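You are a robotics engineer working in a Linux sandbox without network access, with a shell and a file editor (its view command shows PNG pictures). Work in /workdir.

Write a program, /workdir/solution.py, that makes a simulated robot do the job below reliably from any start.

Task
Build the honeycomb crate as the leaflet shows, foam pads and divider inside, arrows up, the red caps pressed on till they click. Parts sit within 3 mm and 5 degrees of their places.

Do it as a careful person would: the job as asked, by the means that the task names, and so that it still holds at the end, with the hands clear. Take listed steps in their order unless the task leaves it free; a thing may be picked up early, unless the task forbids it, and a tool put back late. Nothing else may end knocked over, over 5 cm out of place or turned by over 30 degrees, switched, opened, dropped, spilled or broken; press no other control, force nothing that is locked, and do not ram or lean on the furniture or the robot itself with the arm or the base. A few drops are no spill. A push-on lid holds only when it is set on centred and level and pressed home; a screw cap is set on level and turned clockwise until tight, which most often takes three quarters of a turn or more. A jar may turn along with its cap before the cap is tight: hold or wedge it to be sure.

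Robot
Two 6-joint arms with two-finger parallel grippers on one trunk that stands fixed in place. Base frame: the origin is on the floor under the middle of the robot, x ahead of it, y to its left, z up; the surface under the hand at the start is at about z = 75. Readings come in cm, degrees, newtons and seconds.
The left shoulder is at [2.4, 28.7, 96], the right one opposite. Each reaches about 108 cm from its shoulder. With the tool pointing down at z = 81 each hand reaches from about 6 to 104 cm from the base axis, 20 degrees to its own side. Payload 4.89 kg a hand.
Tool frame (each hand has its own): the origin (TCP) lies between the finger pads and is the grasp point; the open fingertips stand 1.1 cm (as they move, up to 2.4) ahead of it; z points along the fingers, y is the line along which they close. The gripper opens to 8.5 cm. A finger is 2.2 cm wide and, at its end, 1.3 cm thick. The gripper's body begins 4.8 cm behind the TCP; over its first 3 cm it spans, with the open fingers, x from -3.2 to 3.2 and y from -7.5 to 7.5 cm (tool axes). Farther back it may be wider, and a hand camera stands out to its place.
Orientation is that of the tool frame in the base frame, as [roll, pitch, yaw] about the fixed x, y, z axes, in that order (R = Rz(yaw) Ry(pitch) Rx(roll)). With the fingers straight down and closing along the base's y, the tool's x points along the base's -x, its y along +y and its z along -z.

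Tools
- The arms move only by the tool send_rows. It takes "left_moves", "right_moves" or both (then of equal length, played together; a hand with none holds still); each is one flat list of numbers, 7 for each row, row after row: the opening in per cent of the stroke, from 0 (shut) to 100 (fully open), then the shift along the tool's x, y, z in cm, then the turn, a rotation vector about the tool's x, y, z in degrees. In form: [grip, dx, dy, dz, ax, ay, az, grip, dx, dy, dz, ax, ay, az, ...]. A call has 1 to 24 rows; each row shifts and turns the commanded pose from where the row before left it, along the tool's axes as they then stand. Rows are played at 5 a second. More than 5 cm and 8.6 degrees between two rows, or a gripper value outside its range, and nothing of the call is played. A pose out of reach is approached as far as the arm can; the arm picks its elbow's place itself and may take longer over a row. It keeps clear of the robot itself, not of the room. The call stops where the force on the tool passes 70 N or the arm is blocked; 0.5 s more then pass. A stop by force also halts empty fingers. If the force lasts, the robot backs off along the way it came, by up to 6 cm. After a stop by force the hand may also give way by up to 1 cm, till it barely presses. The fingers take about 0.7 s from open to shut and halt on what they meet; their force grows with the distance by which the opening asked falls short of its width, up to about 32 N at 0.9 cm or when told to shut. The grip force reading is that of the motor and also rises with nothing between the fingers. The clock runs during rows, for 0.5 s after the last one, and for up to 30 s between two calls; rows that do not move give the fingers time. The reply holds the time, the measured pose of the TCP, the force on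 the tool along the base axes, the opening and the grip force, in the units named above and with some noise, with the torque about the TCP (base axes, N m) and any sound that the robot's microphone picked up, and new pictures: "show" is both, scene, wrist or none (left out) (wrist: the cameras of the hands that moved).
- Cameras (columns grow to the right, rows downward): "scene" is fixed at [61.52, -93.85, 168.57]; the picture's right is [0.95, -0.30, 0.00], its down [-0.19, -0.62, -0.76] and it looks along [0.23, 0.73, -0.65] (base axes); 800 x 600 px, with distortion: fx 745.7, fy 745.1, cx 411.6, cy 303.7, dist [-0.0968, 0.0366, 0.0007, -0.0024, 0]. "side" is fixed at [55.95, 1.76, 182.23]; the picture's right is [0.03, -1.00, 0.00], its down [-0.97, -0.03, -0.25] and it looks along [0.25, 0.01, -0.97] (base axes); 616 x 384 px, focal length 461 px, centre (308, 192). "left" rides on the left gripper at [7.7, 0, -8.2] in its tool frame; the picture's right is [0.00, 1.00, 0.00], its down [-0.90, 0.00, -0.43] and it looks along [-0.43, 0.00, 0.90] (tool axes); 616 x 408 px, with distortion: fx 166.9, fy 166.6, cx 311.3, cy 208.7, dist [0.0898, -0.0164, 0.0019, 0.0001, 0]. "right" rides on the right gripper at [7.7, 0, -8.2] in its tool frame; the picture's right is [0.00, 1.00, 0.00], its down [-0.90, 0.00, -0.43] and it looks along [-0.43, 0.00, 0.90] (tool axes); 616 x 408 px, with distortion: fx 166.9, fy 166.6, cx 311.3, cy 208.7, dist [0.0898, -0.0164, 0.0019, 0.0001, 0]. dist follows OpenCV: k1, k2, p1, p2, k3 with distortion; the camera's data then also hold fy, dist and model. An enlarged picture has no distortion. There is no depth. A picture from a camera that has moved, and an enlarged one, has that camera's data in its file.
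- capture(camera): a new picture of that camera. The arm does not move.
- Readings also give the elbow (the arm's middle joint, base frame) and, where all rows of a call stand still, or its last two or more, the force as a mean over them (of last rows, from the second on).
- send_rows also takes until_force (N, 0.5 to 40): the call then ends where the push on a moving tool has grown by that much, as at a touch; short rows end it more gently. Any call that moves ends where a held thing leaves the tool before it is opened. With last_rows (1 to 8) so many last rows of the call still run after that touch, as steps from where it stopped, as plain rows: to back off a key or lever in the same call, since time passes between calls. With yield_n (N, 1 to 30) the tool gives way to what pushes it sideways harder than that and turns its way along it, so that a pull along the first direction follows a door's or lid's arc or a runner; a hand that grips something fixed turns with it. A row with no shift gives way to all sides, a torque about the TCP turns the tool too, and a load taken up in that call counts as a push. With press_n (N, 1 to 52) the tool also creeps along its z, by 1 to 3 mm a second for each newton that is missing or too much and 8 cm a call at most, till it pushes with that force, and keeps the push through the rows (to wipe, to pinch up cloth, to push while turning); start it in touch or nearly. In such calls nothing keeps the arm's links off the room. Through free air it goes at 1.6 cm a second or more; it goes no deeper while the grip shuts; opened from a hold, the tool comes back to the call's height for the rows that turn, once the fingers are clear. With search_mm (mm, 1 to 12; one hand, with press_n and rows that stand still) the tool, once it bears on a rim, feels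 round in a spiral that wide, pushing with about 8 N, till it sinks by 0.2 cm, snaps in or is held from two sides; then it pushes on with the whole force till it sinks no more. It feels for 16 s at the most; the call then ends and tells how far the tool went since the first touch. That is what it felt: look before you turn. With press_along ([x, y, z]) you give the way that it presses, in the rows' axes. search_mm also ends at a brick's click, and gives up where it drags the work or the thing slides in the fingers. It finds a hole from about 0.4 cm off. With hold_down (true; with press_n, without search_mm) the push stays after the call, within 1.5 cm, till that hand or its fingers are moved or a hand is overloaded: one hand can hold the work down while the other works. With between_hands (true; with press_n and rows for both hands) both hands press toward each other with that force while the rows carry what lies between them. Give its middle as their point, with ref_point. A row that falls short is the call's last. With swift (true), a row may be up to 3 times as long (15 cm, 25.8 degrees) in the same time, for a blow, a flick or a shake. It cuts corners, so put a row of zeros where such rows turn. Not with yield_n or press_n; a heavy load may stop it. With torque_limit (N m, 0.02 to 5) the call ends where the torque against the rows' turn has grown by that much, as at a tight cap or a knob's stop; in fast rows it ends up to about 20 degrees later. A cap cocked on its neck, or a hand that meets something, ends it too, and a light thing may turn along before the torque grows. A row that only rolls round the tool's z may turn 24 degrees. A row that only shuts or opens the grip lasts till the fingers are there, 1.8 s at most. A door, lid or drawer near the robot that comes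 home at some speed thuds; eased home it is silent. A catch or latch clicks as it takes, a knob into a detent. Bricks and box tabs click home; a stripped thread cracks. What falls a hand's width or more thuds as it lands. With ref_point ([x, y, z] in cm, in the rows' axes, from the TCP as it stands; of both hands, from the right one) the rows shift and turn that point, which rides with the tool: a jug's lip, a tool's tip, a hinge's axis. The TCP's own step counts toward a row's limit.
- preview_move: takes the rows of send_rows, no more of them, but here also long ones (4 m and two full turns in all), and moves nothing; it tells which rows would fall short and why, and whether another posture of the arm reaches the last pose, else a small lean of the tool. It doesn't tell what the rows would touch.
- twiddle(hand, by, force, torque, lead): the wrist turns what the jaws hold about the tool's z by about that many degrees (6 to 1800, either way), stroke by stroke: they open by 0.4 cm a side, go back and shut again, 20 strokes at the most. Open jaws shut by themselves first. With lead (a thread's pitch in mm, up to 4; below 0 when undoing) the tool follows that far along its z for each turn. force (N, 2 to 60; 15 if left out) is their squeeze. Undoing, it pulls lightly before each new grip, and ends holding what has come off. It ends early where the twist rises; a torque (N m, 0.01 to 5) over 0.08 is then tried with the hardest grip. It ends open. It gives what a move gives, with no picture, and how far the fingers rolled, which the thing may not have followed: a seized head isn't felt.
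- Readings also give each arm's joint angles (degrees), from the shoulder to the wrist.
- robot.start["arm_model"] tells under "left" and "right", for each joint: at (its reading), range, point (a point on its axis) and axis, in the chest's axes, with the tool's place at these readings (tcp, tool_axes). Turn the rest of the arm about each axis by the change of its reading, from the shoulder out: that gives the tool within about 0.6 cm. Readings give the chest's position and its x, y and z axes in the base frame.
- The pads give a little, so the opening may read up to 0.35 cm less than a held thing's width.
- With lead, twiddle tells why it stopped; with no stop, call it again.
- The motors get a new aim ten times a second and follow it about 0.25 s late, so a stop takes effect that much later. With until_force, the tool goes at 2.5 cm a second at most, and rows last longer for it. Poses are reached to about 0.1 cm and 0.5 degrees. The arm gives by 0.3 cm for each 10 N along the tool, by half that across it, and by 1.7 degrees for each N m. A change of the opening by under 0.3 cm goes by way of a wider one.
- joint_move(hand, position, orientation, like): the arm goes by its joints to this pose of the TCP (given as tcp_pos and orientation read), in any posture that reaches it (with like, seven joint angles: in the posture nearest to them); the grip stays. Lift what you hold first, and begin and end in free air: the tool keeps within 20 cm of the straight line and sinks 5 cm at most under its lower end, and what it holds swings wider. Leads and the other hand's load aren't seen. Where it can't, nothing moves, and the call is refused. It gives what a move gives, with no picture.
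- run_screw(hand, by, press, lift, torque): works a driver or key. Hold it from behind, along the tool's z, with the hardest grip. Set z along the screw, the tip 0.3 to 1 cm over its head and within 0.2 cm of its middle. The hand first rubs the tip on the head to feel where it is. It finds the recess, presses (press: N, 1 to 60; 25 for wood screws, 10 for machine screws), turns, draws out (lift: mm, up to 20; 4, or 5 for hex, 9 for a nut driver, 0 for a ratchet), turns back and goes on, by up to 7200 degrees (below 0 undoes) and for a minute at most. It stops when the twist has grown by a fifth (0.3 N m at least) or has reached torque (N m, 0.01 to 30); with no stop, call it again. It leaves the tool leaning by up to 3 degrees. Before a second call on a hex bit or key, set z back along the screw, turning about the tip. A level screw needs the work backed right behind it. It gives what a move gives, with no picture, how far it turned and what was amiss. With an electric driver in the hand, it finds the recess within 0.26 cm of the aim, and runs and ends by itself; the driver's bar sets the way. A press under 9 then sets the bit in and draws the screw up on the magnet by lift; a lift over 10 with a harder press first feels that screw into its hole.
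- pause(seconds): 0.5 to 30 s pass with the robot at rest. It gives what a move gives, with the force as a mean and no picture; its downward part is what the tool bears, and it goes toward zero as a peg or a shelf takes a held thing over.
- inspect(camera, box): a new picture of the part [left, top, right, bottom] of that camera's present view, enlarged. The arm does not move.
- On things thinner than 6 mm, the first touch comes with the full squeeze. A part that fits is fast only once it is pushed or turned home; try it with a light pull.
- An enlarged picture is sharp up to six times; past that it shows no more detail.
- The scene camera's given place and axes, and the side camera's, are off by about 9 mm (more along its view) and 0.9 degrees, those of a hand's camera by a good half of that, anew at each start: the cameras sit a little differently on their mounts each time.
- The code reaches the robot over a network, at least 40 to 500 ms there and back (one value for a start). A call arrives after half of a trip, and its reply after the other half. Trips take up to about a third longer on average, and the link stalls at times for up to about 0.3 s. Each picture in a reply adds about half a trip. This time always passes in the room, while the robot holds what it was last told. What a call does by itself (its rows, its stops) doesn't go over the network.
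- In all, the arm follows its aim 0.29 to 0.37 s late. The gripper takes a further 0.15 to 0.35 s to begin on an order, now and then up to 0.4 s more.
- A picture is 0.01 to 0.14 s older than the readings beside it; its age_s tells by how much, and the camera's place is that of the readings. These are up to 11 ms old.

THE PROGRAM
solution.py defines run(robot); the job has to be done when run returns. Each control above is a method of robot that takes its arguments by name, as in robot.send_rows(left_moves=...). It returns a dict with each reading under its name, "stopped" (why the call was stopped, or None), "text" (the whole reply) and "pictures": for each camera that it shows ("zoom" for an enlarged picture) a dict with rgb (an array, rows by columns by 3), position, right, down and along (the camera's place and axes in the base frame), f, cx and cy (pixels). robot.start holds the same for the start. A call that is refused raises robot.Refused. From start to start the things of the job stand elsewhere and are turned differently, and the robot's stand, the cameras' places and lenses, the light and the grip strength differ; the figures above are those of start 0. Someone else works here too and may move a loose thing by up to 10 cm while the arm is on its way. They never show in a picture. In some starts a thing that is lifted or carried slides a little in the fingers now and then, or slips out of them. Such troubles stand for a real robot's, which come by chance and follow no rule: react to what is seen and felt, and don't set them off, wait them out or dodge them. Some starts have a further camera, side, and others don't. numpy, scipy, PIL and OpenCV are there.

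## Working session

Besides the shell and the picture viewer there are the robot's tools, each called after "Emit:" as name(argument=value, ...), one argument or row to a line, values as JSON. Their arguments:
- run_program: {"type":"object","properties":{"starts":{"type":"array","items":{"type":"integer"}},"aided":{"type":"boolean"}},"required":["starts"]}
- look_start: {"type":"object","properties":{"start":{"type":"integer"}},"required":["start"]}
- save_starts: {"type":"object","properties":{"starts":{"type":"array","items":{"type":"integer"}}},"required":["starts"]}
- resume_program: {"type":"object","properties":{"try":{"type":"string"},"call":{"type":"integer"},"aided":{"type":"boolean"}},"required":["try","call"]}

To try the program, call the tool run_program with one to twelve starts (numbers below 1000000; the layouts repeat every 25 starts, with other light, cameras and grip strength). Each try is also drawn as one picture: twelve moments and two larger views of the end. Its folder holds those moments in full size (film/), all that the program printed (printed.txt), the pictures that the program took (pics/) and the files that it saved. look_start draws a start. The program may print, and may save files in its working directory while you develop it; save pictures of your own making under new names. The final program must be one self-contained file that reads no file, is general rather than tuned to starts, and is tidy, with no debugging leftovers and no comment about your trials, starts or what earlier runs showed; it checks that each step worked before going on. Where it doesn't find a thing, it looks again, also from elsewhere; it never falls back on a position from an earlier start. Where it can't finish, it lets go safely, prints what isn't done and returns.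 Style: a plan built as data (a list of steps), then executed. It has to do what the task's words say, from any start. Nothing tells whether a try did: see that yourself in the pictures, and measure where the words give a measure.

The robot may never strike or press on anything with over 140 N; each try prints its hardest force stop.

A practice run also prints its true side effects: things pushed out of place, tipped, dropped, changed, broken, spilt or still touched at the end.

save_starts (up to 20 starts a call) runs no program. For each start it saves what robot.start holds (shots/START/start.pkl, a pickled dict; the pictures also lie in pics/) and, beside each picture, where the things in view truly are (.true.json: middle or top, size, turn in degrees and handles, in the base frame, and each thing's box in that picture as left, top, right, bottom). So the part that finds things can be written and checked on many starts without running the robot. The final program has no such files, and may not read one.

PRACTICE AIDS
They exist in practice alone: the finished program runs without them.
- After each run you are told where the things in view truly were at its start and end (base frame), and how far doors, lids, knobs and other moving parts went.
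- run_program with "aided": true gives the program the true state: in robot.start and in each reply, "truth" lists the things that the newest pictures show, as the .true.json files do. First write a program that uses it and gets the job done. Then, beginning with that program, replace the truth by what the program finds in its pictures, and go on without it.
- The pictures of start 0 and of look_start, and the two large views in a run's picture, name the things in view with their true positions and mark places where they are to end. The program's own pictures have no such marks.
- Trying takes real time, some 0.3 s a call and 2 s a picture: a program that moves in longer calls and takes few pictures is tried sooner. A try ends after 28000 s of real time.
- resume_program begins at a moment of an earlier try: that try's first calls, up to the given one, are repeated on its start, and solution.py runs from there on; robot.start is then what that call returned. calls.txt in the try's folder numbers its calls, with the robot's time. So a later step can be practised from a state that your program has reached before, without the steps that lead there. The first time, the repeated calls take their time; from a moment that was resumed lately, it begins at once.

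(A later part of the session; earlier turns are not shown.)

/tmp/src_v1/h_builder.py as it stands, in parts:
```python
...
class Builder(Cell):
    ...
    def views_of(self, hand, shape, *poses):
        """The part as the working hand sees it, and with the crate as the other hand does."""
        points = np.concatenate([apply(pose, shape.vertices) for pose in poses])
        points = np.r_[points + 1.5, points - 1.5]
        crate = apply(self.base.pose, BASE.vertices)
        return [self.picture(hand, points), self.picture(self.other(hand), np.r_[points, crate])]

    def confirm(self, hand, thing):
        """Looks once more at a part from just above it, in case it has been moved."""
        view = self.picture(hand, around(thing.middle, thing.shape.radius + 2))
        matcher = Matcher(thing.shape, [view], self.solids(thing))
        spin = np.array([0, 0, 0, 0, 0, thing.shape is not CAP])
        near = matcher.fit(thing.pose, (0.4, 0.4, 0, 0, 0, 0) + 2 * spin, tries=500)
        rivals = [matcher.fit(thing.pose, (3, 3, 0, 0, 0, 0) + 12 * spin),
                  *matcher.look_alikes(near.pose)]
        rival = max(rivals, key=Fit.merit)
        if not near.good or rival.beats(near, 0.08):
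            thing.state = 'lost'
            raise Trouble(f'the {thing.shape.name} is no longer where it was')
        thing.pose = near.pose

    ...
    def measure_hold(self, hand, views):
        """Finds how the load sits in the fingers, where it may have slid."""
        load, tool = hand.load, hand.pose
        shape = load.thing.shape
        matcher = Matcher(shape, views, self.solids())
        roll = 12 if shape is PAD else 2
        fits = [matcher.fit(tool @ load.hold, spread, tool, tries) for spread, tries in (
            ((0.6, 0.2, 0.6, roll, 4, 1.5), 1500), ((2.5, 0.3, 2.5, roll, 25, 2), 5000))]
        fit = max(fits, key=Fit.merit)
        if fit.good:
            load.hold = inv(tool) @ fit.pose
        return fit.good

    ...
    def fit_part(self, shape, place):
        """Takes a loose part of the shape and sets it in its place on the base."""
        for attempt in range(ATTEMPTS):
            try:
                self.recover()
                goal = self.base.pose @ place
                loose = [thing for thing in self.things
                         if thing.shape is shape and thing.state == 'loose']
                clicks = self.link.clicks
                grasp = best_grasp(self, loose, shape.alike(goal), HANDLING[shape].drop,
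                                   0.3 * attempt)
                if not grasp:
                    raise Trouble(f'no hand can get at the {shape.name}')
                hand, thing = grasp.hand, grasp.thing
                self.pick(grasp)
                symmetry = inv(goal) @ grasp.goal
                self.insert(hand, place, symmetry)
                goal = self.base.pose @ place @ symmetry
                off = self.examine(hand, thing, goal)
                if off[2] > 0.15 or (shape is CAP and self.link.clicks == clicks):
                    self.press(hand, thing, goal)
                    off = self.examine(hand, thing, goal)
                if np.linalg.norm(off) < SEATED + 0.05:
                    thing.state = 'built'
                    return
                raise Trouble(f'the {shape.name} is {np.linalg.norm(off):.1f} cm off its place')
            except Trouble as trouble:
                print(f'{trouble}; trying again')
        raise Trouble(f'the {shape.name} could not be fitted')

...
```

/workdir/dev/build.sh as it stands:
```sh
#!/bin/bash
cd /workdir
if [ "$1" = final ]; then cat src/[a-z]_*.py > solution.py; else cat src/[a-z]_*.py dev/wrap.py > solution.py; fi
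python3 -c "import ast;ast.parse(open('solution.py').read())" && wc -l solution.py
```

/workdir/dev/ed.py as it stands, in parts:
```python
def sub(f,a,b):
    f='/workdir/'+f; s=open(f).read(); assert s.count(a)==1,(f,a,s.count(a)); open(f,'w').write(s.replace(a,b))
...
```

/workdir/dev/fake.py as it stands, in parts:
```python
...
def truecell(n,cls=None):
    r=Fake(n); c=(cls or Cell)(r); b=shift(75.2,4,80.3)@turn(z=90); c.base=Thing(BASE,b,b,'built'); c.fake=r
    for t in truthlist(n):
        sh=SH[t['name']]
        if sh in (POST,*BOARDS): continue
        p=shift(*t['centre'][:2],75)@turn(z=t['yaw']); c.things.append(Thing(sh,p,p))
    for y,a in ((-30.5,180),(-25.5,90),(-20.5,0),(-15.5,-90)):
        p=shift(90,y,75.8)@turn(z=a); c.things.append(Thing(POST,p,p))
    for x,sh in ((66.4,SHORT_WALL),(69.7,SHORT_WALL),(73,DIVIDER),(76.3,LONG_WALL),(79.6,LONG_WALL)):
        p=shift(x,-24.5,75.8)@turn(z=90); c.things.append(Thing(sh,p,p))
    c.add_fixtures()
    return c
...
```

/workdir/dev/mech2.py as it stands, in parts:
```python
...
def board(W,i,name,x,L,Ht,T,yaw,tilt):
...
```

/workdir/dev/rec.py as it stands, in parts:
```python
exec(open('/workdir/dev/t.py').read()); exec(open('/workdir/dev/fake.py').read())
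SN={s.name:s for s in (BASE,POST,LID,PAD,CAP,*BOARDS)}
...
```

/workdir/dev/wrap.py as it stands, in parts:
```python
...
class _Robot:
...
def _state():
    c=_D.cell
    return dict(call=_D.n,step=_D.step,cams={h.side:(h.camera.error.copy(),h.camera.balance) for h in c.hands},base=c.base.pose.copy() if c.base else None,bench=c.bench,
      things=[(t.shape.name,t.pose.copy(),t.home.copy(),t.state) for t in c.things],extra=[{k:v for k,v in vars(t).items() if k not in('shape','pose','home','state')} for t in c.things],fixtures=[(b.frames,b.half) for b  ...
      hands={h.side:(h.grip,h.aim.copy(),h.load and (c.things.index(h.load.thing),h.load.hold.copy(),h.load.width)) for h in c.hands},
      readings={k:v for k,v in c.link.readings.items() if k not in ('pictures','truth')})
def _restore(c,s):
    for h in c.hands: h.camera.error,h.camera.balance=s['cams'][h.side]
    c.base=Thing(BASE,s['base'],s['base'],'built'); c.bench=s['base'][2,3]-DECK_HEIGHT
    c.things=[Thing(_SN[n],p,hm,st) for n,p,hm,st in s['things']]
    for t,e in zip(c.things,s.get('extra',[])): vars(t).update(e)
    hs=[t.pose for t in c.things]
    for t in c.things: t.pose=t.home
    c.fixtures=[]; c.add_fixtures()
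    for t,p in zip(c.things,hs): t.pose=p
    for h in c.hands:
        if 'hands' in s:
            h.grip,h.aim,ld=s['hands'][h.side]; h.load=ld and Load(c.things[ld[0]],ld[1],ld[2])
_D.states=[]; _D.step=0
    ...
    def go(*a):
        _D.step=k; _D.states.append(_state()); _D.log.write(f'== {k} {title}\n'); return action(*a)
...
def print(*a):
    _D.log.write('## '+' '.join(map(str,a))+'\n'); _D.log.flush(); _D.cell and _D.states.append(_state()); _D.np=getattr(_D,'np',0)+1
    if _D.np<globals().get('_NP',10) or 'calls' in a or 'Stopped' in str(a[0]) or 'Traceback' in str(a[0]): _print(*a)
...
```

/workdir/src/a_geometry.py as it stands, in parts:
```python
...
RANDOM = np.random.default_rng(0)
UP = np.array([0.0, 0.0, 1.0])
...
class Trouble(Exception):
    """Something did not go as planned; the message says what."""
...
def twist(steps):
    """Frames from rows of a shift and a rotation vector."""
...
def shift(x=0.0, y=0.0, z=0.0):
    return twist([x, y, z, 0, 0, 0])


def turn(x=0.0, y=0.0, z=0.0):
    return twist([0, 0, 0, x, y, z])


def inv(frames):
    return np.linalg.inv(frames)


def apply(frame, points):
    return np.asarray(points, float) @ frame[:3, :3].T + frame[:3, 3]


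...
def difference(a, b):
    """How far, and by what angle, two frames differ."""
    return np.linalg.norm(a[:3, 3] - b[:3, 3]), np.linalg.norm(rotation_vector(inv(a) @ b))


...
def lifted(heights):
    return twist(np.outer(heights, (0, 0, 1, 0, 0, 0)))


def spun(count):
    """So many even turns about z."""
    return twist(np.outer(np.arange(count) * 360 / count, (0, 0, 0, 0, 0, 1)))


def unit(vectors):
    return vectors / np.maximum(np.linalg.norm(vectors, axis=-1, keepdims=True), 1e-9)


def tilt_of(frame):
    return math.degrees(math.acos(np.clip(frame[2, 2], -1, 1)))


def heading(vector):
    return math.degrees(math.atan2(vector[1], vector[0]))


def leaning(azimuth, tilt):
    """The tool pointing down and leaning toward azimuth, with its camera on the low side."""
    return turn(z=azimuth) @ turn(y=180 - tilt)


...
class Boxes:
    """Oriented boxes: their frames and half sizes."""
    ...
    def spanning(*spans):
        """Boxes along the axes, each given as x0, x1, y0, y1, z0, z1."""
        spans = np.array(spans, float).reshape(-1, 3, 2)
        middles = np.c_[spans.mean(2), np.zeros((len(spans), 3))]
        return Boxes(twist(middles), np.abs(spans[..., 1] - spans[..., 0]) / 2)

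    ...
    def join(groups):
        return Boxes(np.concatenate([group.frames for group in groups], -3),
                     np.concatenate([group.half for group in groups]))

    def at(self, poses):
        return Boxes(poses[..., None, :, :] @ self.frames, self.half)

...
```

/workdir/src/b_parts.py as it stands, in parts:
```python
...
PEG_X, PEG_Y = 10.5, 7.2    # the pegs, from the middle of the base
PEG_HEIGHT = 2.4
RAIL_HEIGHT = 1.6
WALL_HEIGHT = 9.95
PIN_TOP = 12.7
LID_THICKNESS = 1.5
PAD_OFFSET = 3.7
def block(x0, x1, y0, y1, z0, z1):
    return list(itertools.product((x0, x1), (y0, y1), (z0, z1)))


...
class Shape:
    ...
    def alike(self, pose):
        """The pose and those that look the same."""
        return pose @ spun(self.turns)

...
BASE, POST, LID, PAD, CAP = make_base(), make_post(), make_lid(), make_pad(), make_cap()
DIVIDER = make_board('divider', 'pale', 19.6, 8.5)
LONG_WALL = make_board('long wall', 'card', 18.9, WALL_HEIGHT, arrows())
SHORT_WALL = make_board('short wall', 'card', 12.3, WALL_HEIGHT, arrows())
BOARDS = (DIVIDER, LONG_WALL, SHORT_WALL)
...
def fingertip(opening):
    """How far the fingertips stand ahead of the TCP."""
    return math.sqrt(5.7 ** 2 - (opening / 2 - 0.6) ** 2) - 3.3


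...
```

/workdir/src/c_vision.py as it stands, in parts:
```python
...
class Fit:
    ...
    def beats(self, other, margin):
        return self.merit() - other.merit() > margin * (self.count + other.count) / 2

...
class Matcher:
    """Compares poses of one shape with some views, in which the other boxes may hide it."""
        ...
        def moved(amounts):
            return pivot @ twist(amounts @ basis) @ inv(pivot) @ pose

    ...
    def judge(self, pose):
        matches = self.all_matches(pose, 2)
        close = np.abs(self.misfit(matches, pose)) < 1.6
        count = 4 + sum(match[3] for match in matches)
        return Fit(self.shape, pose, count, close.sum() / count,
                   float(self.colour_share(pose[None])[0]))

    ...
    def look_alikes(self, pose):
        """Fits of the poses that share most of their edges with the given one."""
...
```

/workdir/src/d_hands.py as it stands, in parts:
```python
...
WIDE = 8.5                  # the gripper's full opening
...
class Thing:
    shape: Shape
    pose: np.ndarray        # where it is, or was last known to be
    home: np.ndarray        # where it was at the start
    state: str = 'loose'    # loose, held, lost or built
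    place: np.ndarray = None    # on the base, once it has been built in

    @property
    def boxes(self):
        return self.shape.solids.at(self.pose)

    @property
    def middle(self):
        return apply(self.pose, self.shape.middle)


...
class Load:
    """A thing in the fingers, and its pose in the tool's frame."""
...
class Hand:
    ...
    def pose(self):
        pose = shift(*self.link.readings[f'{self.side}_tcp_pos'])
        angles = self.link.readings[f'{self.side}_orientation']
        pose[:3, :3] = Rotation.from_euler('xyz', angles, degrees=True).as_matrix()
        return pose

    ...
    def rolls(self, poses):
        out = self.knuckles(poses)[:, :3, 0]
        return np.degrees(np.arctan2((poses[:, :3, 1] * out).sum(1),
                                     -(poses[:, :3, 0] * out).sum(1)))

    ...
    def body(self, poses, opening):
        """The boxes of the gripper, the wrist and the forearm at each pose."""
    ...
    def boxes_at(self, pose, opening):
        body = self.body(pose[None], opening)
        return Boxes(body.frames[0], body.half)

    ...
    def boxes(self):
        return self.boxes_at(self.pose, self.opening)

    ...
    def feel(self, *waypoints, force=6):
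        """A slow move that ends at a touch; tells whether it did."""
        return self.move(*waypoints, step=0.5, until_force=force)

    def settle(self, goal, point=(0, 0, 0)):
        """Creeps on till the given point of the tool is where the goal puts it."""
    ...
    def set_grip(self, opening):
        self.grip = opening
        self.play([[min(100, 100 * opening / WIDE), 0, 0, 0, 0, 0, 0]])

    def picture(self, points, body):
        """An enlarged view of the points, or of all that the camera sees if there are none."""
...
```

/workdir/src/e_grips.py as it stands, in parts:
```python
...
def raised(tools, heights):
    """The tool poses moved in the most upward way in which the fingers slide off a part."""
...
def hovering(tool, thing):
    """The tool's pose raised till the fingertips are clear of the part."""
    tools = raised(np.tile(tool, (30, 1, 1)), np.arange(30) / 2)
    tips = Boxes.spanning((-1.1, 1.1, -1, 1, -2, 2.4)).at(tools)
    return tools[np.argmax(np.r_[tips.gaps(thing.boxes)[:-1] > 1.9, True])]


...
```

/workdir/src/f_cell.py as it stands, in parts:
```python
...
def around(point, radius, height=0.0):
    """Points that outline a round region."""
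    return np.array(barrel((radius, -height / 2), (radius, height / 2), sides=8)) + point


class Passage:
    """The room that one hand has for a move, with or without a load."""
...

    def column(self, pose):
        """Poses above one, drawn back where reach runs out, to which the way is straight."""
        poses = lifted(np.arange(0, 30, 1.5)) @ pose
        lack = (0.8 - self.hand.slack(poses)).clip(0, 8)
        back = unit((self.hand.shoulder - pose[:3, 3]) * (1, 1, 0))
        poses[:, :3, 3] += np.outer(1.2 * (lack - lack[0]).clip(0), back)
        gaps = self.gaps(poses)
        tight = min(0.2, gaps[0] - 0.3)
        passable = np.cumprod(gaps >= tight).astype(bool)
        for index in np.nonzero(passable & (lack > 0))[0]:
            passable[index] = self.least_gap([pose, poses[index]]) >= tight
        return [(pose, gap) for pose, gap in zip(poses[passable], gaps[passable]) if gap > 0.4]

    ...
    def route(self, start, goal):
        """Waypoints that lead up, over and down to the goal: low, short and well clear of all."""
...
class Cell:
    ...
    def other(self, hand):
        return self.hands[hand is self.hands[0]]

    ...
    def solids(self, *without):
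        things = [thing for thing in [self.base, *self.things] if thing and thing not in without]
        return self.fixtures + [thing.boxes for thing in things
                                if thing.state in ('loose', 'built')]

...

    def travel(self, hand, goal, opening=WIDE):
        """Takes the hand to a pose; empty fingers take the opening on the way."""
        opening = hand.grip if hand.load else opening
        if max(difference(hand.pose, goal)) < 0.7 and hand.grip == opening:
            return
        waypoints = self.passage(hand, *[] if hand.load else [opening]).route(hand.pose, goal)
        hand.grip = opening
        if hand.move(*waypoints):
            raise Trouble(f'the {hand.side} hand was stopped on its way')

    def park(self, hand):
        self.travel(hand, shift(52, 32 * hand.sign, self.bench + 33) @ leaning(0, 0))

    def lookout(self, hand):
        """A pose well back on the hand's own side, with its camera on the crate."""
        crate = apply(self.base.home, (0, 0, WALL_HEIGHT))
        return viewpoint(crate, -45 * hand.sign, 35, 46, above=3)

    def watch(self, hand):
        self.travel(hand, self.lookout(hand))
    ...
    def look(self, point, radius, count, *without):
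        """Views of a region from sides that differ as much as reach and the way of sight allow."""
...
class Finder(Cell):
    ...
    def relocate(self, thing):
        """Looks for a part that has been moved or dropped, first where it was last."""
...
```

```bash
cd /workdir && cat > src/g_choice.py <<'EOF'
# ---------------------------------------------------------------- choosing a grasp

APPROACH = 2.5              # a part pauses this far above its guides, to be looked at


@dataclass
class Target:
    """Poses at any of which a part may be set down."""
    poses: np.ndarray
    entry: float = 0.0      # height over them at which it meets its guides
    drop: float = 0.0       # height over them at which it is let go


@dataclass
class Grasp:
    """Which hand takes which thing in what way, and where it brings it."""
    hand: Hand
    thing: Thing
    grips: Grips
    tool: np.ndarray        # in the thing's frame
    goal: np.ndarray
    entry: float
    cost: float


class Stops:
    """Tool poses at a thing. Their room is checked only as they come into question."""

    def __init__(self, cell, hand, thing, tools, openings, rise=4.0):
        self.hand, self.tools, self.leaflets = hand, tools, cell.leaflets
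        self.passage = cell.prospect(hand, thing, openings)
        slack = np.minimum(hand.slack(tools), hand.slack(shift(z=rise) @ tools))
        tilt = np.degrees(np.arccos(-tools[:, 2, 2].clip(-1, 1)))
        winding = np.abs(hand.rolls(tools))
        self.costs = (0.02 * tilt + 0.15 * (5 - slack).clip(0) + 0.01 * (winding - 110).clip(0)
                      + 1.5 * (-tools[:, 2, 0]).clip(0))
        self.checked = (slack < 0.3) | (tools[:, 2, 3] - 29 * tools[:, 2, 2] < cell.bench + 4)
        self.costs[self.checked] = np.inf

    def check(self, indices):
        indices = np.unique(indices[~self.checked[indices]])
        self.checked[indices] = True
        for height in (0, 0.7, 2.2, 4.5):
            indices = indices[np.isfinite(self.costs[indices])]
            if not len(indices):
                return
            gaps = self.passage.gaps(raised(self.tools[indices], height))
            self.costs[indices] += np.where(gaps < 0.2, np.inf, 0.5 * (0.9 - gaps).clip(0))
        behind = self.hand.body(self.tools[indices], WIDE).gaps(self.leaflets)
        self.costs[indices] += 0.3 * (1 - behind).clip(0)

    def best(self, extra=0.0):
        """The index of the cheapest pose, and its cost."""
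        while True:
            order = np.argsort(self.costs + extra)[:60]
            if self.checked[order[0]]:
                return order[0], (self.costs + extra)[order[0]]
            self.check(order)


def easiest(cell, hand, thing, grips, target, chance, limit):
    """The cheapest of these grips that suits both ends of the carry, if it is under the limit."""
    picks = Stops(cell, hand, thing, thing.pose @ grips.tools, (grips.opening, grips.width))
    usable = np.nonzero(picks.costs + grips.costs < limit)[0]
    if not len(usable):
        return None
    goals, count = target.poses, len(usable)
    tools = shift(z=target.drop) @ goals[:, None] @ grips.tools[usable]
    places = Stops(cell, hand, thing, tools.reshape(-1, 4, 4), (grips.release, grips.width),
                   max(4, target.entry + APPROACH - target.drop))
    lengths = np.array([difference(thing.pose, goal) for goal in goals]) @ (0.02, 0.004)
    fixed = grips.costs[usable] + RANDOM.uniform(0, chance, count) + lengths[:, None]
    fixed += 0.01 * abs(thing.middle[1] - hand.shoulder[1])
    for _ in range(200):
        costs = fixed + picks.costs[usable] + places.costs.reshape(-1, count)
        ways = np.argsort(costs.min(0))[:40]
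        ends = costs.argmin(0)[ways]
        if costs.min() >= limit:
            break
        if picks.checked[usable[ways[0]]] and places.checked[ends[0] * count + ways[0]]:
            return Grasp(hand, thing, grips, grips.tools[usable[ways[0]]], goals[ends[0]],
                         target.entry, costs.min())
        picks.check(usable[ways])
        places.check((ends * count + ways)[np.isfinite(picks.costs[usable[ways]])])
    return None


def can_carry(cell, grasp):
    load = Load(grasp.thing, inv(grasp.tool), grasp.grips.width, grasp.grips.release)
    passage = cell.prospect(grasp.hand, grasp.thing, [load.width], load)
    try:
        return bool(passage.route(passage.freed(grasp.thing.pose @ grasp.tool),
                                  shift(z=grasp.entry + APPROACH) @ grasp.goal @ grasp.tool))
    except Trouble:
        return False


def best_grasp(cell, things, targets, chance):
    """The easiest way to bring one of the things to the first target that allows it, or None.

    Chance blurs the costs, so that a way that has failed need not be chosen again.
    """
    for target in targets:
        for blur in (chance, chance + 1, chance + 3, chance + 6):
            best = None
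            for grips, thing, hand in itertools.product(GRIPS[things[0].shape], things, cell.hands):
                limit = best.cost if best else np.inf
                best = easiest(cell, hand, thing, grips, target, blur, limit) or best
            if not best:
                break
            if can_carry(cell, best):
                return best
    return None


EOF
git mv 2>/dev/null; rm src/h_builder.py src/i_plan.py
cat > src/h_handler.py <<'EOF'
# ---------------------------------------------------------------- handling one part

CAUGHT = 0.5                # so deep in its guides, a part can no longer fall
ASIDE = [(0, 0), (0, 0), (0.2, 0), (-0.2, 0), (0, 0.2), (0, -0.2)]


class Handler(Finder):
    """Takes parts, sets them down, presses and shoves them, and looks at the outcome."""

    def views_of(self, hand, shape, *poses):
        """The part as the working hand sees it, and with the crate as the other hand does."""
        points = np.concatenate([apply(pose, shape.vertices) for pose in poses])
        points = np.r_[points + 1.5, points - 1.5]
        crate = apply(self.base.pose, BASE.vertices)
        return [self.picture(hand, points), self.picture(self.other(hand), np.r_[points, crate])]

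    def confirm(self, hand, thing):
        """Looks once more at a part from just above it, in case it has been moved."""
        view = self.picture(hand, around(thing.middle, thing.shape.radius + 2))
        matcher = Matcher(thing.shape, [view], self.solids(thing))
        spin = np.array([0, 0, 0, 0, 0, thing.shape is not CAP or abs(thing.pose[2, 2]) < 0.9])
        near = matcher.fit(thing.pose, (0.4, 0.4, 0, 0, 0, 0) + 2 * spin, tries=500)
        rivals = [matcher.fit(thing.pose, (3, 3, 0, 0, 0, 0) + 12 * spin),
                  *matcher.look_alikes(near.pose)]
        if not near.good or max(rivals, key=Fit.merit).beats(near, 0.08):
            thing.state = 'lost'
            raise Trouble(f'the {thing.shape.name} is not where it was')
        thing.pose = near.pose

    def pick(self, grasp):
        hand, thing, grips = grasp.hand, grasp.thing, grasp.grips
        self.watch(self.other(hand))
        self.travel(hand, hovering(thing.pose @ grasp.tool, thing), grips.opening)
        self.confirm(hand, thing)
        tool = thing.pose @ grasp.tool
        above = hovering(tool, thing)
        hand.settle(above)
        if not hand.feel(raised(tool, 0.3)):
            hand.settle(tool)
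        arrived = hand.pose
        if difference(arrived, tool)[0] < 0.35:
            hand.set_grip(0)
        if abs(hand.opening - grips.width) > 0.45:
            hand.set_grip(grips.opening)
            hand.feel(above)
            thing.state = 'lost'
            raise Trouble(f'the fingers did not get hold of the {thing.shape.name}')
        hold = shift(*(inv(arrived) @ tool)[:3, 3] * (1, 0, 1)) @ inv(grasp.tool)
        hand.load = Load(thing, hold, hand.opening, grips.release)
        thing.state, thing.pressed = 'held', False
        self.lift(hand)

    def lift(self, hand):
        """Draws the load up till it is clear of everything."""
        if hand.feel(self.passage(hand).freed(hand.pose), force=20):
            raise Trouble(f'the {hand.load.thing.shape.name} is caught')

    def measure_hold(self, hand, views):
        """Finds how the load sits in the fingers, where it may have slid."""
        load, tool = hand.load, hand.pose
        shape = load.thing.shape
        matcher = Matcher(shape, views, self.solids())
        roll = 12 if shape is PAD else 2
        fits = [matcher.fit(tool @ load.hold, spread, tool, tries) for spread, tries in (
            ((0.6, 0.2, 0.6, roll, 4, 1.5), 1500), ((2.5, 0.3, 2.5, roll, 25, 2), 5000))]
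        fit = max(fits, key=Fit.merit)
        if fit.good:
            load.hold = inv(tool) @ fit.pose
        return fit.good

    def follow_base(self, views):
        """The base has some play in its jig, and takes along what is built on it."""
        fit = Matcher(BASE, views, self.solids(self.base)).fit(
            self.base.pose, (0.2, 0.2, 0, 0, 0, 0.6), tries=300)
        change = fit.pose @ inv(self.base.pose) if fit.good else np.eye(4)
        for thing in [self.base, *self.things]:
            if thing.state == 'built':
                thing.pose = change @ thing.pose
        return change

    def lowest(self, hand, goal):
        """How near to its goal the hand has room to bring the load, and to let go of it."""
        heights = np.arange(0, WALL_HEIGHT + 1, 0.05)
        passage = self.prospect(hand, hand.load.thing, (hand.load.width, hand.load.release))
        room = passage.gaps(lifted(heights) @ goal @ inv(hand.load.hold))
        return heights[np.argmax(np.r_[room[:-1] > 0.15, True])]

    def lower(self, hand, goal, entry, floor, aside):
        """Guides the load down toward its goal; tells whether it may be let go there."""
        shape, hold = hand.load.thing.shape, hand.load.hold
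        frame = shift(*goal[:3, 3]) @ turn(z=heading(goal[:3, 1]) - 90)

        def tool(along, across, height, lean=0.0):
            return frame @ shift(along, across, height) @ turn(y=lean) @ inv(hold @ inv(goal) @ frame)

        def height():
            return (hand.pose @ hold)[2, 3] - goal[2, 3]

        along, across = aside
        if entry == WALL_HEIGHT:
            lean = math.degrees(0.72 / shape.size[0])
            steps = [tool(-0.35, across, entry + 0.75, lean), tool(-0.35, across, entry, lean),
                     tool(0.12 + along, across, entry, lean),
                     tool(0.12 + along, across, entry - 0.9, lean)]
        else:
            steps = [tool(along, across, max(entry, floor) + 0.4),
                     tool(along, across, max(entry - 0.9, floor, 0.3))]
        hand.feel(steps[0])
        hand.settle(steps[0], hold[:3, 3])
        for step in steps[1:]:
            hand.feel(step)
        if entry and height() > entry - CAUGHT:
            return False
        if floor > 0.3:
            hand.settle(tool(0, 0, floor), hold[:3, 3])
            return True
        force = 4 if not entry else 18 if shape is CAP else 12
        for level in [*np.arange(entry - 1.6, 0.6, -3), -0.4]:
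            if hand.feel(tool(0, 0, level), force=force):
                break
        return height() < 0.5 or entry in (0, WALL_HEIGHT)

    def let_go(self, hand):
        load, hand.load = hand.load, None
        load.thing.pose, load.thing.state = hand.pose @ load.hold, 'loose'
        hand.set_grip(load.release)
        hand.feel(hovering(hand.pose, load.thing), force=10)

    def deliver(self, hand, goal, entry):
        """Brings the load to a goal on the base, in the rack or on the bench, and lets go."""
        thing = hand.load.thing
        on_base = goal[2, 3] > self.base.pose[2, 3] - 1 and self.over_base(goal[:3, 3])
        for attempt, aside in enumerate(ASIDE):
            self.travel(hand, shift(z=entry + APPROACH) @ goal @ inv(hand.load.hold))
            views = self.views_of(hand, thing.shape, hand.pose @ hand.load.hold)
            if on_base:
                goal = self.follow_base(views) @ goal
            if not self.measure_hold(hand, views) and not attempt:
                continue
            floor, clicks = self.lowest(hand, goal), self.link.clicks
            if floor > max(entry - CAUGHT - 0.1, 0.5):
                break
            if self.lower(hand, goal, entry, floor, aside):
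                thing.pressed = self.link.clicks > clicks
                self.let_go(hand)
                return self.examine(hand, thing, goal)
            self.lift(hand)
        raise Trouble(f'the {thing.shape.name} cannot be set down where it is to go')

    def assess(self, thing, views, goal):
        """Finds where near its goal a part has come to rest."""
        shape = thing.shape
        matcher = Matcher(shape, views, self.solids(thing))
        spin = 4 * (shape is not CAP or abs(goal[2, 2]) < 0.9)
        seated = matcher.fit(goal, (0.6, 0.6, 0, 0, 0, spin), tries=500)
        fit = max((matcher.fit(pose, (0.6, 0.6, 0.8, 4, 4, spin)) for pose in (goal, thing.pose)),
                  key=Fit.merit)
        return fit if fit.beats(seated, 0.12) else seated

    def examine(self, hand, thing, goal):
        fit = self.assess(thing, self.views_of(hand, thing.shape, thing.pose, goal), goal)
        if not fit.good:
            thing.state = 'lost'
            raise Trouble(f'the {thing.shape.name} is not where it was left')
        thing.pose = fit.pose

    def poke(self, thing, tools, stroke, force, extra=0.0):
        """Moves the shut fingers of the better placed hand by a stroke, from one of the poses."""
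        ways = []
        for hand in self.hands:
            starts = Stops(self, hand, thing, tools, [0])
            ends = Stops(self, hand, thing, shift(*stroke * (1, 1, 0)) @ tools, [0])
            ends.check(np.arange(len(tools)))
            ways.append((*starts.best(ends.costs + extra), hand))
        index, cost, hand = min(ways, key=lambda way: way[1])
        if cost == np.inf:
            return None
        above = hovering(tools[index], thing)
        self.watch(self.other(hand))
        self.travel(hand, above, 0)
        if not hand.feel(tools[index]):
            hand.settle(tools[index])
            hand.feel(shift(*stroke) @ tools[index], force=force)
        hand.feel(shift(*-0.6 * unit(stroke)) @ hand.pose, force=20)
        hand.feel(raised(hand.pose, above[2, 3] + 1 - hand.pose[2, 3]), force=10)
        return hand

    def press(self, thing, goal):
        """Pushes a part home."""
        top = apply(thing.pose, (0, 0, thing.shape.size[2]))
        depth = max(0, thing.pose[2, 3] - goal[2, 3])
        tools = shift(*top) @ spun(24) @ leaning(0, 0) @ shift(z=-fingertip(0) - 0.6)
        hand = self.poke(thing, tools, -UP * (depth + 1.8), 25)
        thing.pressed = True
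        if hand:
            self.examine(hand, thing, goal)

    def shove(self, thing, way, aside=0.0):
        """Slides a part by a level vector, pushing so far aside of its middle; returns the hand."""
        frame = shift(*thing.middle) @ turn(z=heading(way))
        outline = apply(inv(frame) @ thing.pose, thing.shape.vertices)
        near = outline[np.abs(outline[:, 1] - aside) < np.abs(outline[:, 1] - aside).min() + 3]
        tools = np.array([leaning(azimuth, 0) @ turn(x, y) for azimuth in range(0, 360, 90)
                          for x, y in [(0, 0), (20, 0), (-20, 0), (35, 0), (-35, 0), (0, 25)]])
        tips = np.array([apply(tool, block(-1.1, 1.1, -0.72, 0.72, 1.4, 2.4)) for tool in tools])
        tools[:, :3, 3] = np.c_[near[:, 0].min() - 0.6 - tips[..., 0].max(1),
                                aside - tips[..., 1].mean(1), -tips[..., 2].min(1)]
        levels = np.linspace(outline[:, 2].min() + 0.35, min(0.85, outline[:, 2].max() - 0.15), 4)
        tools = (frame @ lifted(levels)[:, None] @ tools).reshape(-1, 4, 4)
        hand = self.poke(thing, tools, way + 0.6 * unit(way), 8, np.repeat(levels, len(tips)))
        if hand:
            thing.pose = shift(*way) @ thing.pose
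        return hand


EOF
cat > src/i_builder.py <<'EOF'
# ---------------------------------------------------------------- building

ROUNDS = 24                 # of moves, for one step of the plan
ENTRY = {PAD: RAIL_HEIGHT, POST: PEG_HEIGHT, DIVIDER: RAIL_HEIGHT, LONG_WALL: WALL_HEIGHT,
         SHORT_WALL: WALL_HEIGHT, LID: PIN_TOP - WALL_HEIGHT,
         CAP: PIN_TOP - WALL_HEIGHT - LID_THICKNESS}
PLAY = {PAD: (0.16, 0.18), DIVIDER: (0.15, 0.4)}    # how far off a part without tight guides may be


class Builder(Handler):
    """Brings the parts to their places, and puts right what goes wrong."""

    def __init__(self, robot):
        super().__init__(robot)
        self.assigned, self.troubles, self.shaken = [], 0, False

    def best_grasp(self, things, targets):
        return best_grasp(self, things, targets, 0.3 * self.troubles)

    def transfer(self, grasp):
        self.pick(grasp)
        self.deliver(grasp.hand, grasp.goal, grasp.entry)

    def free_spots(self, thing, count):
        """Points on the bench with room for a part, the handiest first."""
        cells = np.mgrid[-4:23, -10:41].reshape(2, -1).T
        spots = np.c_[cells + self.base.pose[:2, 3], np.full(len(cells), self.bench)]
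        probes = Boxes.spanning((0, 0, 0, 0, 0.5, 6)).at(twist(np.pad(spots, ((0, 0), (0, 3)))))
        room = probes.gaps(Boxes.join(self.solids(thing)), far=20.0)
        beside = probes.gaps(self.base.boxes, far=20.0)
        reach = np.linalg.norm(spots - self.hands[0].shoulder, axis=1)
        wanted = thing.shape.radius + 2.5
        merit = np.minimum(room, wanted) + 0.7 * np.minimum(beside, 9) - 0.1 * reach
        merit += RANDOM.uniform(0, 0.01 + 0.3 * self.troubles, len(spots))
        chosen = []
        for index in np.argsort(-merit):
            if all(np.linalg.norm(spots[index] - spot) > 3 for spot in chosen):
                chosen.append(spots[index])
            if len(chosen) == count:
                break
        return chosen

    def rests(self, thing):
        """Where a part can be left for a while: at best upright, or else on another side."""
        shape, targets = thing.shape, []
        if shape in BOARDS:
            slots = np.array([board.home for board in self.things if board.shape in BOARDS])
            feet = (slots[:, None] @ spun(2)).reshape(-1, 4, 4)
            sides = [[turn()], [turn(y=90), turn(y=-90)], [turn(y=180)]]
        else:
            feet = np.concatenate([shift(*spot) @ spun(12) for spot in self.free_spots(thing, 3)])
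            sides = [[turn()]]
            sides += [[turn(x=90), turn(y=-90)]] * (shape is POST) + [[turn(x=90)]] * (shape is CAP)
        for turns in sides:
            poses = []
            for side in turns:
                points = apply(side, shape.vertices)
                x, y, _ = apply(side, shape.middle)
                poses += list(feet @ shift(-x, -y, -points[:, 2].min()) @ side)
            poses = np.array(poses)
            others = [other.boxes for other in [self.base, *self.things]
                      if other is not thing and other.state in ('loose', 'built')]
            others += self.fixtures * (shape not in BOARDS)
            poses = poses[shape.solids.at(poses).gaps(Boxes.join(others)) > 0.8]
            if len(poses):
                targets.append(Target(poses, RAIL_HEIGHT * (shape in BOARDS)))
        return targets

    def put_down(self, hand):
        """Empties a hand at a rest; failing that, on whatever is below it."""
        load = hand.load
        for target in self.rests(load.thing):
            stops = Stops(self, hand, load.thing, target.poses @ inv(load.hold),
                          (load.width, load.release))
            index, cost = stops.best(RANDOM.uniform(0, 0.3 * self.troubles, len(target.poses)))
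            if cost < np.inf and self.troubles % 4 < 3:
                self.lift(hand)
                return self.deliver(hand, target.poses[index], target.entry)
        hand.feel(shift(z=self.bench - hand.pose[2, 3]) @ hand.pose, force=4)
        self.let_go(hand)
        load.thing.state = 'lost'

    def recover(self):
        """Empties the hands, finds what has gone astray, and sees whether the crate has suffered."""
        for hand in self.hands:
            if hand.load:
                self.put_down(hand)
        for thing in self.things:
            if thing.state == 'lost':
                self.shaken |= thing.place is not None
                self.relocate(thing)
        if self.shaken:
            self.review()

    def review(self):
        """Looks over the parts that are built in; those that have moved count as loose again."""
        built = [thing for thing in self.assigned if thing.state == 'built']
        views = self.look(apply(self.base.pose, (0, 0, 4)), 16, 3) if built else []
        self.shaken = False
        if views:
            self.follow_base(views)
        for thing in built:
            known = Matcher(thing.shape, views, self.solids(thing)).judge(thing.pose)
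            if known.count < 40:
                continue
            fit = self.assess(thing, views, self.goal_of(thing))
            if not (fit.good or known.good):
                thing.state = 'lost'
            elif fit.beats(known, 0.15):
                thing.pose, thing.state = fit.pose, 'loose'

    def dislodge(self, thing):
        """Shoves a part that no hand can take toward the robot and into the open."""
        axes = thing.pose[:3, :2].T
        bearing = heading(axes[np.abs(axes[:, 2]).argmin()])
        ways = 4 * (turn(z=bearing) @ spun(4))[:, :3, 0]
        others = Boxes.join(self.solids(thing))
        room = np.array([thing.boxes.at(shift(*way, 0.3) if False else shift(*way + 0.3 * UP))
                         .gaps(others)[0] for way in ways])
        merit = np.minimum(room, 3) - 0.5 * ways[:, 0] + RANDOM.uniform(0, self.troubles, 4)
        for index in np.argsort(-merit):
            on_bench = thing.middle[0] + ways[index, 0] > self.base.pose[0, 3] - 6
            hand = on_bench and room[index] > 0 and self.shove(thing, ways[index])
            if hand:
                return self.confirm(hand, thing)
        raise Trouble(f'no hand can get at the {thing.shape.name}')

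    def bring(self, things, place):
        """Sets one of the things in a place, or at least gets it into a better pose for that."""
        shape = things[0].shape
        poses, entry = shape.alike(self.base.pose @ place), ENTRY[shape]
        drops = [0.65 * (shape is PAD), entry - CAUGHT - 0.15]
        grasp = self.best_grasp(things, [Target(poses, entry, drop) for drop in drops])
        if not grasp:
            grasp = self.best_grasp(things[:1], self.rests(things[0]))
        thing = grasp.thing if grasp else things[0]
        if thing.place is None:
            thing.place = place
            self.assigned.append(thing)
        if grasp:
            self.transfer(grasp)
        else:
            self.dislodge(thing)

    def goal_of(self, thing):
        goals = thing.shape.alike(self.base.pose @ thing.place)
        return min(goals, key=lambda goal: difference(goal, thing.pose)[1])

    def true_up(self, pad, goal):
        """Shoves a pad at the spot where it is farthest off; tells whether there was room to."""
        ends = np.array([(5, 0, 0), (-5, 0, 0)])
        (along, first, _), (_, second, _) = apply(inv(goal) @ pad.pose, ends) - ends
        off, axis, spot = max((along, 0, 0), (first, 1, 5), (second, 1, -5),
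                              key=lambda error: abs(error[0]))
        hand = self.shove(pad, -off * goal[:3, axis], spot * np.sign(off))
        if hand:
            self.examine(hand, pad, goal)
        return hand

    def advance(self, thing):
        """Does the next thing that a part needs to sit in its place."""
        shape, goal = thing.shape, self.goal_of(thing)
        off = np.abs(apply(inv(goal), thing.middle) - shape.middle)
        askew = difference(goal, thing.pose)[1] * (shape is not CAP)
        down = off[2] < 0.2 and tilt_of(thing.pose) < 3.5
        centred = (off[:2] < PLAY.get(shape, 0.45)).all() and askew < 3
        guided = off[:2].max() < 0.6 and off[2] < ENTRY[shape] - CAUGHT and tilt_of(thing.pose) < 8
        if down and centred and (thing.pressed or shape is not CAP):
            thing.state = 'built'
        elif guided and shape not in PLAY and not thing.pressed:
            self.press(thing, goal)
        elif not (shape is PAD and down and off.max() < 3 and self.true_up(thing, goal)):
            self.bring([thing], thing.place)

    def persist(self, next_move):
        """Makes moves till none is left, first of all for parts that are not yet in place."""
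        self.troubles = 0
        for _ in range(ROUNDS):
            try:
                self.recover()
                unsettled = [thing for thing in self.assigned if thing.state != 'built']
                if any(thing.state == 'lost' for thing in unsettled):
                    continue
                if unsettled:
                    self.advance(unsettled[0])
                elif not next_move():
                    return
            except Trouble as trouble:
                self.troubles += 1
                print(f'{trouble}; trying again')
        raise Trouble('too many attempts have failed')

    def fit_part(self, shape, place):
        """Takes a loose part of the shape and sets it in its place on the base."""
        def next_move():
            if any(thing.place is place for thing in self.assigned):
                return False
            self.bring([thing for thing in self.things
                        if thing.shape is shape and thing.place is None], place)
            return True

        self.persist(next_move)

    def bring_near(self, shape):
        """Moves parts out from behind the base, where the crate would shut the hand out."""
        def next_move():
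            behind = [thing for thing in self.things if thing.shape is shape
                      and thing.middle[1] < self.base.pose[1, 3] + 19]
            if behind:
                thing = max(behind, key=lambda thing: thing.middle[1])
                grasp = self.best_grasp([thing], self.rests(thing))
                self.transfer(grasp) if grasp else self.dislodge(thing)
            return behind

        for _ in range(2):
            try:
                return self.persist(next_move)
            except Trouble as trouble:
                print(f'{trouble}; going on')

    def check(self):
        """Looks over the crate and puts right what has moved."""
        self.shaken = True
        self.persist(lambda: False)

    def withdraw(self):
        """Lets go of everything and takes the hands away."""
        for hand, _ in itertools.product(self.hands, range(4)):
            try:
                if hand.load:
                    self.put_down(hand)
                self.park(hand)
            except Trouble as trouble:
                self.troubles += 1
                print(trouble)


EOF
cat > src/j_plan.py <<'EOF'
# ---------------------------------------------------------------- the plan

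CORNERS = [shift(x * PEG_X, y * PEG_Y) @ turn(z=angle)
           for x, y, angle in ((1, 1, 180), (1, -1, 90), (-1, 1, 270), (-1, -1, 0))]
CHECK = ('look over the crate', Builder.check)


def fitting(title, shape, places):
    return [(title, Builder.fit_part, shape, place) for place in places]


ASSEMBLY = [
    *fitting('lay a foam pad', PAD, [shift(0, side * PAD_OFFSET) for side in (-1, 1)]),
    ('bring the caps within reach', Builder.bring_near, CAP),
    *fitting('set a corner post', POST, CORNERS),
    *fitting('stand the divider', DIVIDER, [shift()]),
    CHECK,
    *fitting('slide in a long wall', LONG_WALL, [shift(0, side * PEG_Y) for side in (-1, 1)]),
    CHECK,
    *fitting('slide in a short wall', SHORT_WALL,
             [shift(side * PEG_X) @ turn(z=90) for side in (1, -1)]),
    CHECK,
    *fitting('put on the lid', LID, [shift(z=WALL_HEIGHT)]),
    *fitting('press on a cap', CAP,
             [corner @ shift(z=WALL_HEIGHT + LID_THICKNESS) for corner in CORNERS]),
    CHECK,
]

PLAN = [
    ('find the base', Builder.find_base),
    ('find the parts', Builder.find_parts,
     [step[2] for step in ASSEMBLY if step[1] is Builder.fit_part]),
    *ASSEMBLY,
]


def run(robot):
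    builder = Builder(robot)
    for number, (title, action, *arguments) in enumerate(PLAN):
        try:
            action(builder, *arguments)
        except (Trouble, robot.Refused) as trouble:
            print(f'Stopped: {trouble}. Not done:', '; '.join(step[0] for step in PLAN[number:]))
            break
    else:
        print('The crate is built.')
    builder.withdraw()
EOF
python3 - <<'EOF'
exec(open('/workdir/dev/ed.py').read())
sub('src/i_builder.py',"""        room = np.array([thing.boxes.at(shift(*way, 0.3) if False else shift(*way + 0.3 * UP))
                         .gaps(others)[0] for way in ways])
""","""        room = thing.boxes.at(twist(np.pad(ways + 0.3 * UP, ((0, 0), (0, 3))))).gaps(others)
""")
sub('src/d_hands.py',"""    place: np.ndarray = None    # on the base, once it has been built in
""","""    place: np.ndarray = None    # on the base, once it has been chosen for one
    pressed: bool = False   # it has clicked, or has been pushed home
""")
sub('src/f_cell.py',"""    def column(self, pose):""","""    def freed(self, pose):
        \"\"\"The pose lifted till the load is out of its guides.\"\"\"
        poses = lifted(np.arange(3, 14, 0.5)) @ pose
        return poses[np.argmax(self.gaps(poses) > 0.6)]

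    def column(self, pose):""")
sub('src/f_cell.py',"""    def travel(self, hand, goal, opening=WIDE):""","""    def prospect(self, hand, thing, openings, load=None):
        \"\"\"The room that a hand will have to work on a thing, while the other hand watches.\"\"\"
        watcher = self.other(hand)
        obstacles = [self.room(), watcher.boxes_at(self.lookout(watcher), WIDE)]
        return Passage(hand, Boxes.join(obstacles + self.solids(thing)), openings, load)

    def over_base(self, point):
        return (np.abs(apply(inv(self.base.pose), point)[:2]) < BASE.size[:2] / 2).all()

    def travel(self, hand, goal, opening=WIDE):""")
sub('dev/wrap.py',"h.load.hold.copy(),h.load.width))","h.load.hold.copy(),h.load.width,h.load.release))")
sub('dev/wrap.py',"Load(c.things[ld[0]],ld[1],ld[2])","Load(c.things[ld[0]],*ld[1:])")
sub('dev/fake.py',"(cls or Cell)","(cls or Builder)")
EOF
cat > /tmp/p1.py <<'EOF'
exec(open('/workdir/dev/t.py').read()); exec(open('/workdir/dev/fake.py').read())
for n in map(int,sys.argv[1:]):
    c=truecell(n); out=[]; t0=time.time()
    for title,act,*a in ASSEMBLY:
        if act is Builder.fit_part:
            shape,place=a; things=[t for t in c.things if t.shape is shape and t.place is None]
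            poses=shape.alike(c.base.pose@place)
            g=c.best_grasp(things,[Target(poses,ENTRY[shape],0.65*(shape is PAD))])
            if not g:
                out.append(f'{shape.name}:NONE{things[0].middle[:2].round()}'); t=things[0]; t.pose=poses[0]
            else:
                t=g.thing; T=g.goal@g.tool; P=t.pose@g.tool
                out.append(f'{shape.name[0]}{g.hand.side[0].upper()}{g.cost:.1f}/{180-tilt_of(P):.0f},{180-tilt_of(T):.0f}'); t.pose=g.goal
            t.place=place; t.state='built'
        elif act is Builder.bring_near:
            for t in sorted([t for t in c.things if t.shape is CAP],key=lambda t:-t.middle[1]):
                g=c.best_grasp([t],c.rests(t))
                out.append(f'st{g.hand.side[0].upper()}{g.cost:.1f}({g.goal[0,3]:.0f},{g.goal[1,3]:.0f})' if g else 'stNONE')
                if g: t.pose=g.goal
    print(n,f'{time.time()-t0:.0f}s',' '.join(out),flush=True)
EOF
python3 /tmp/p1.py 0 3
```

```text
0 41s pL2.5/0,0 pL3.4/6,6 stL1.5(89,34) stL2.4(89,27) stL3.7(93,40) stL4.7(95,25) pR1.5/0,0 pR3.5/20,20 pR1.0/0,0 pR0.6/0,0 dR2.4/0,0 lR2.8/10,10 lR0.8/0,0 sR3.6/5,5 sR1.4/0,0 lL1.8/0,0 cL1.3/0,0 cL1.2/0,0 cL2.1/5,5 cL3.3/10,10
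3 45s pL2.3/0,0 pL3.1/6,6 stL1.5(86,35) stL2.0(86,28) stL3.8(89,41) stL4.1(93,30) pR1.5/0,0 pR3.5/20,20 pR1.0/0,0 pR0.6/0,0 dR2.4/0,0 lR2.9/10,10 lR0.8/0,0 sR3.6/5,5 sR1.4/0,0 lL1.8/0,0 cL1.3/0,0 cL1.2/0,0 cL1.9/0,0 cL3.6/10,10
```

```bash
cd /workdir && dev/build.sh && (nohup python3 /tmp/p1.py 1 2 4 5 6 7 8 9 10 11 12 13 14 15 16 17 18 19 20 21 22 23 24 > /tmp/p1.out 2>&1 &) ; sleep 1; echo ok
```

```text
2093 solution.py
ok
```

Emit:
run_program(
  starts=[3,1],
  aided=true,
)

```text
start 3: the program ran to its end; ended at 1800 s after 696 calls; force stops 0; side effects: none; picture: runs/021_start3/film.png
truly, at the start (base frame, cm): corner post middle [90.5, -16.0, 82.1], turned -90.0 degrees; corner post middle [90.5, -20.0, 82.1], turned 0.0 degrees; corner post middle [89.5, -25.0, 82.1], turned 90.0 degrees; corner post middle [89.5, -31.0, 82.1], turned 180.0 degrees; short wall middle [66.4, -24.5, 80.8], turned -90.0 degrees; short wall middle [69.7, -24.5, 80.8], turned -90.0 degrees; white divider middle [73.0, -24.5, 80.0], turned -90.0 degrees; long wall middle [76.3, -24.5, 80.8], turned -90.0 degrees; long wall middle [79.6, -24.5, 80.8], turned -90.0 degrees; foam pad middle [87.2, 35.3, 76.0], turned -78.0 degrees; foam pad middle [97.1, 36.6, 76.0], turned -93.0 degrees; crate lid middle [72.3, 37.4, 77.2], turned -90.0 degrees; corner cap middle [90.4, 15.6, 75.9], turned -29.0 degrees; corner cap middle [95.2, 7.3, 75.9], turned 7.0 degrees; corner cap middle [90.1, 8.5, 75.9], turned -20.0 degrees; corner cap middle [92.3, -1.1, 75.9], turned 2.0 degrees
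truly, at the end (base frame, cm): corner post middle [81.8, -6.0, 86.6], turned 92.0 degrees; corner post middle [68.5, -6.0, 86.6], turned 2.0 degrees; corner post middle [81.8, 13.8, 86.6], turned -179.0 degrees; corner post middle [68.6, 13.9, 86.6], turned -90.0 degrees; short wall middle [66.4, -24.5, 80.8], turned -90.0 degrees; short wall middle [69.7, -24.5, 80.8], turned -90.0 degrees; white divider middle [75.2, 4.0, 84.5], turned -90.0 degrees; long wall middle [76.3, -24.5, 80.8], turned -90.0 degrees; long wall middle [79.6, -24.5, 80.8], turned -90.0 degrees; foam pad middle [79.0, 3.9, 81.3], turned -90.0 degrees; foam pad middle [71.4, 3.8, 81.3], turned -90.0 degrees; crate lid middle [72.3, 37.4, 77.2], turned -90.0 degrees; corner cap middle [86.2, 33.0, 75.9], turned -33.0 degrees; corner cap middle [87.2, 26.9, 75.9], turned -3.0 degrees; corner cap middle [86.2, 39.0, 75.9], turned 17.0 degrees; corner cap middle [93.2, 29.0, 75.9], turned 2.0 degrees
the cap is not where it was; trying again
the cap is not where it was; trying again
the cap is not where it was; trying again
the cap is not where it was; trying again
the cap is not to be found; trying again
the cap is not where it was; trying again
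the cap is not where it was; trying again
the cap is not where it was; trying again
no hand can get at the long wall; trying again
Stopped: too many attempts have failed. Not done: slide in a long wall; slide in a long wall; look over the crate; slide in a short wall; slide in a short wall; look over the crate; put on the lid; press on a cap; press on a cap; press on a cap; press on a cap; look over the crate
calls 696 pictures 237 cpu 814 clock 1800.0

start 1: the program ran to its end; ended at 548 s after 187 calls; force stops 0; side effects: none; picture: runs/021_start1/film.png
truly, at the start (base frame, cm): corner post middle [90.5, -16.0, 82.1], turned -90.0 degrees; corner post middle [90.5, -20.0, 82.1], turned 0.0 degrees; corner post middle [89.5, -25.0, 82.1], turned 90.0 degrees; corner post middle [89.5, -31.0, 82.1], turned 180.0 degrees; short wall middle [66.4, -24.5, 80.8], turned -90.0 degrees; short wall middle [69.7, -24.5, 80.8], turned -90.0 degrees; white divider middle [73.0, -24.5, 80.0], turned -90.0 degrees; long wall middle [76.3, -24.5, 80.8], turned -90.0 degrees; long wall middle [79.6, -24.5, 80.8], turned -90.0 degrees; foam pad middle [86.3, 30.6, 76.0], turned -86.0 degrees; foam pad middle [95.5, 36.4, 76.0], turned -96.0 degrees; crate lid middle [71.5, 33.5, 77.2], turned -92.0 degrees; corner cap middle [89.2, 17.2, 75.9], turned 23.0 degrees; corner cap middle [92.6, 7.7, 75.9], turned -3.0 degrees; corner cap middle [95.2, 0.3, 75.9], turned 7.0 degrees; corner cap middle [91.9, -7.3, 75.9], turned -17.0 degrees
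truly, at the end (base frame, cm): corner post middle [90.5, -16.0, 82.1], turned -90.0 degrees; corner post middle [90.5, -20.0, 82.1], turned 0.0 degrees; corner post middle [89.5, -25.0, 82.1], turned 90.0 degrees; corner post middle [89.5, -31.0, 82.1], turned 180.0 degrees; short wall middle [66.4, -24.5, 80.8], turned -90.0 degrees; short wall middle [69.7, -24.5, 80.8], turned -90.0 degrees; white divider middle [73.0, -24.5, 80.0], turned -90.0 degrees; long wall middle [76.3, -24.5, 80.8], turned -90.0 degrees; long wall middle [79.6, -24.5, 80.8], turned -90.0 degrees; foam pad middle [86.3, 30.6, 76.0], turned -86.0 degrees; foam pad middle [95.5, 36.4, 76.0], turned -96.0 degrees; crate lid middle [71.5, 33.5, 77.2], turned -92.0 degrees; corner cap middle [89.2, 17.2, 75.9], turned 23.0 degrees; corner cap middle [92.6, 7.7, 75.9], turned -3.0 degrees; corner cap middle [95.2, 0.3, 75.9], turned 7.0 degrees; corner cap middle [91.9, -7.3, 75.9], turned -17.0 degrees
Stopped: not found on the bench: cap. Not done: find the parts; lay a foam pad; lay a foam pad; bring the caps within reach; set a corner post; set a corner post; set a corner post; set a corner post; stand the divider; look over the crate; slide in a long wall; slide in a long wall; look over the crate; slide in a short wall; slide in a short wall; look over the crate; put on the lid; press on a cap; press on a cap; press on a cap; press on a cap; look over the crate
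calls 187 pictures 78 cpu 149 clock 548.4
```

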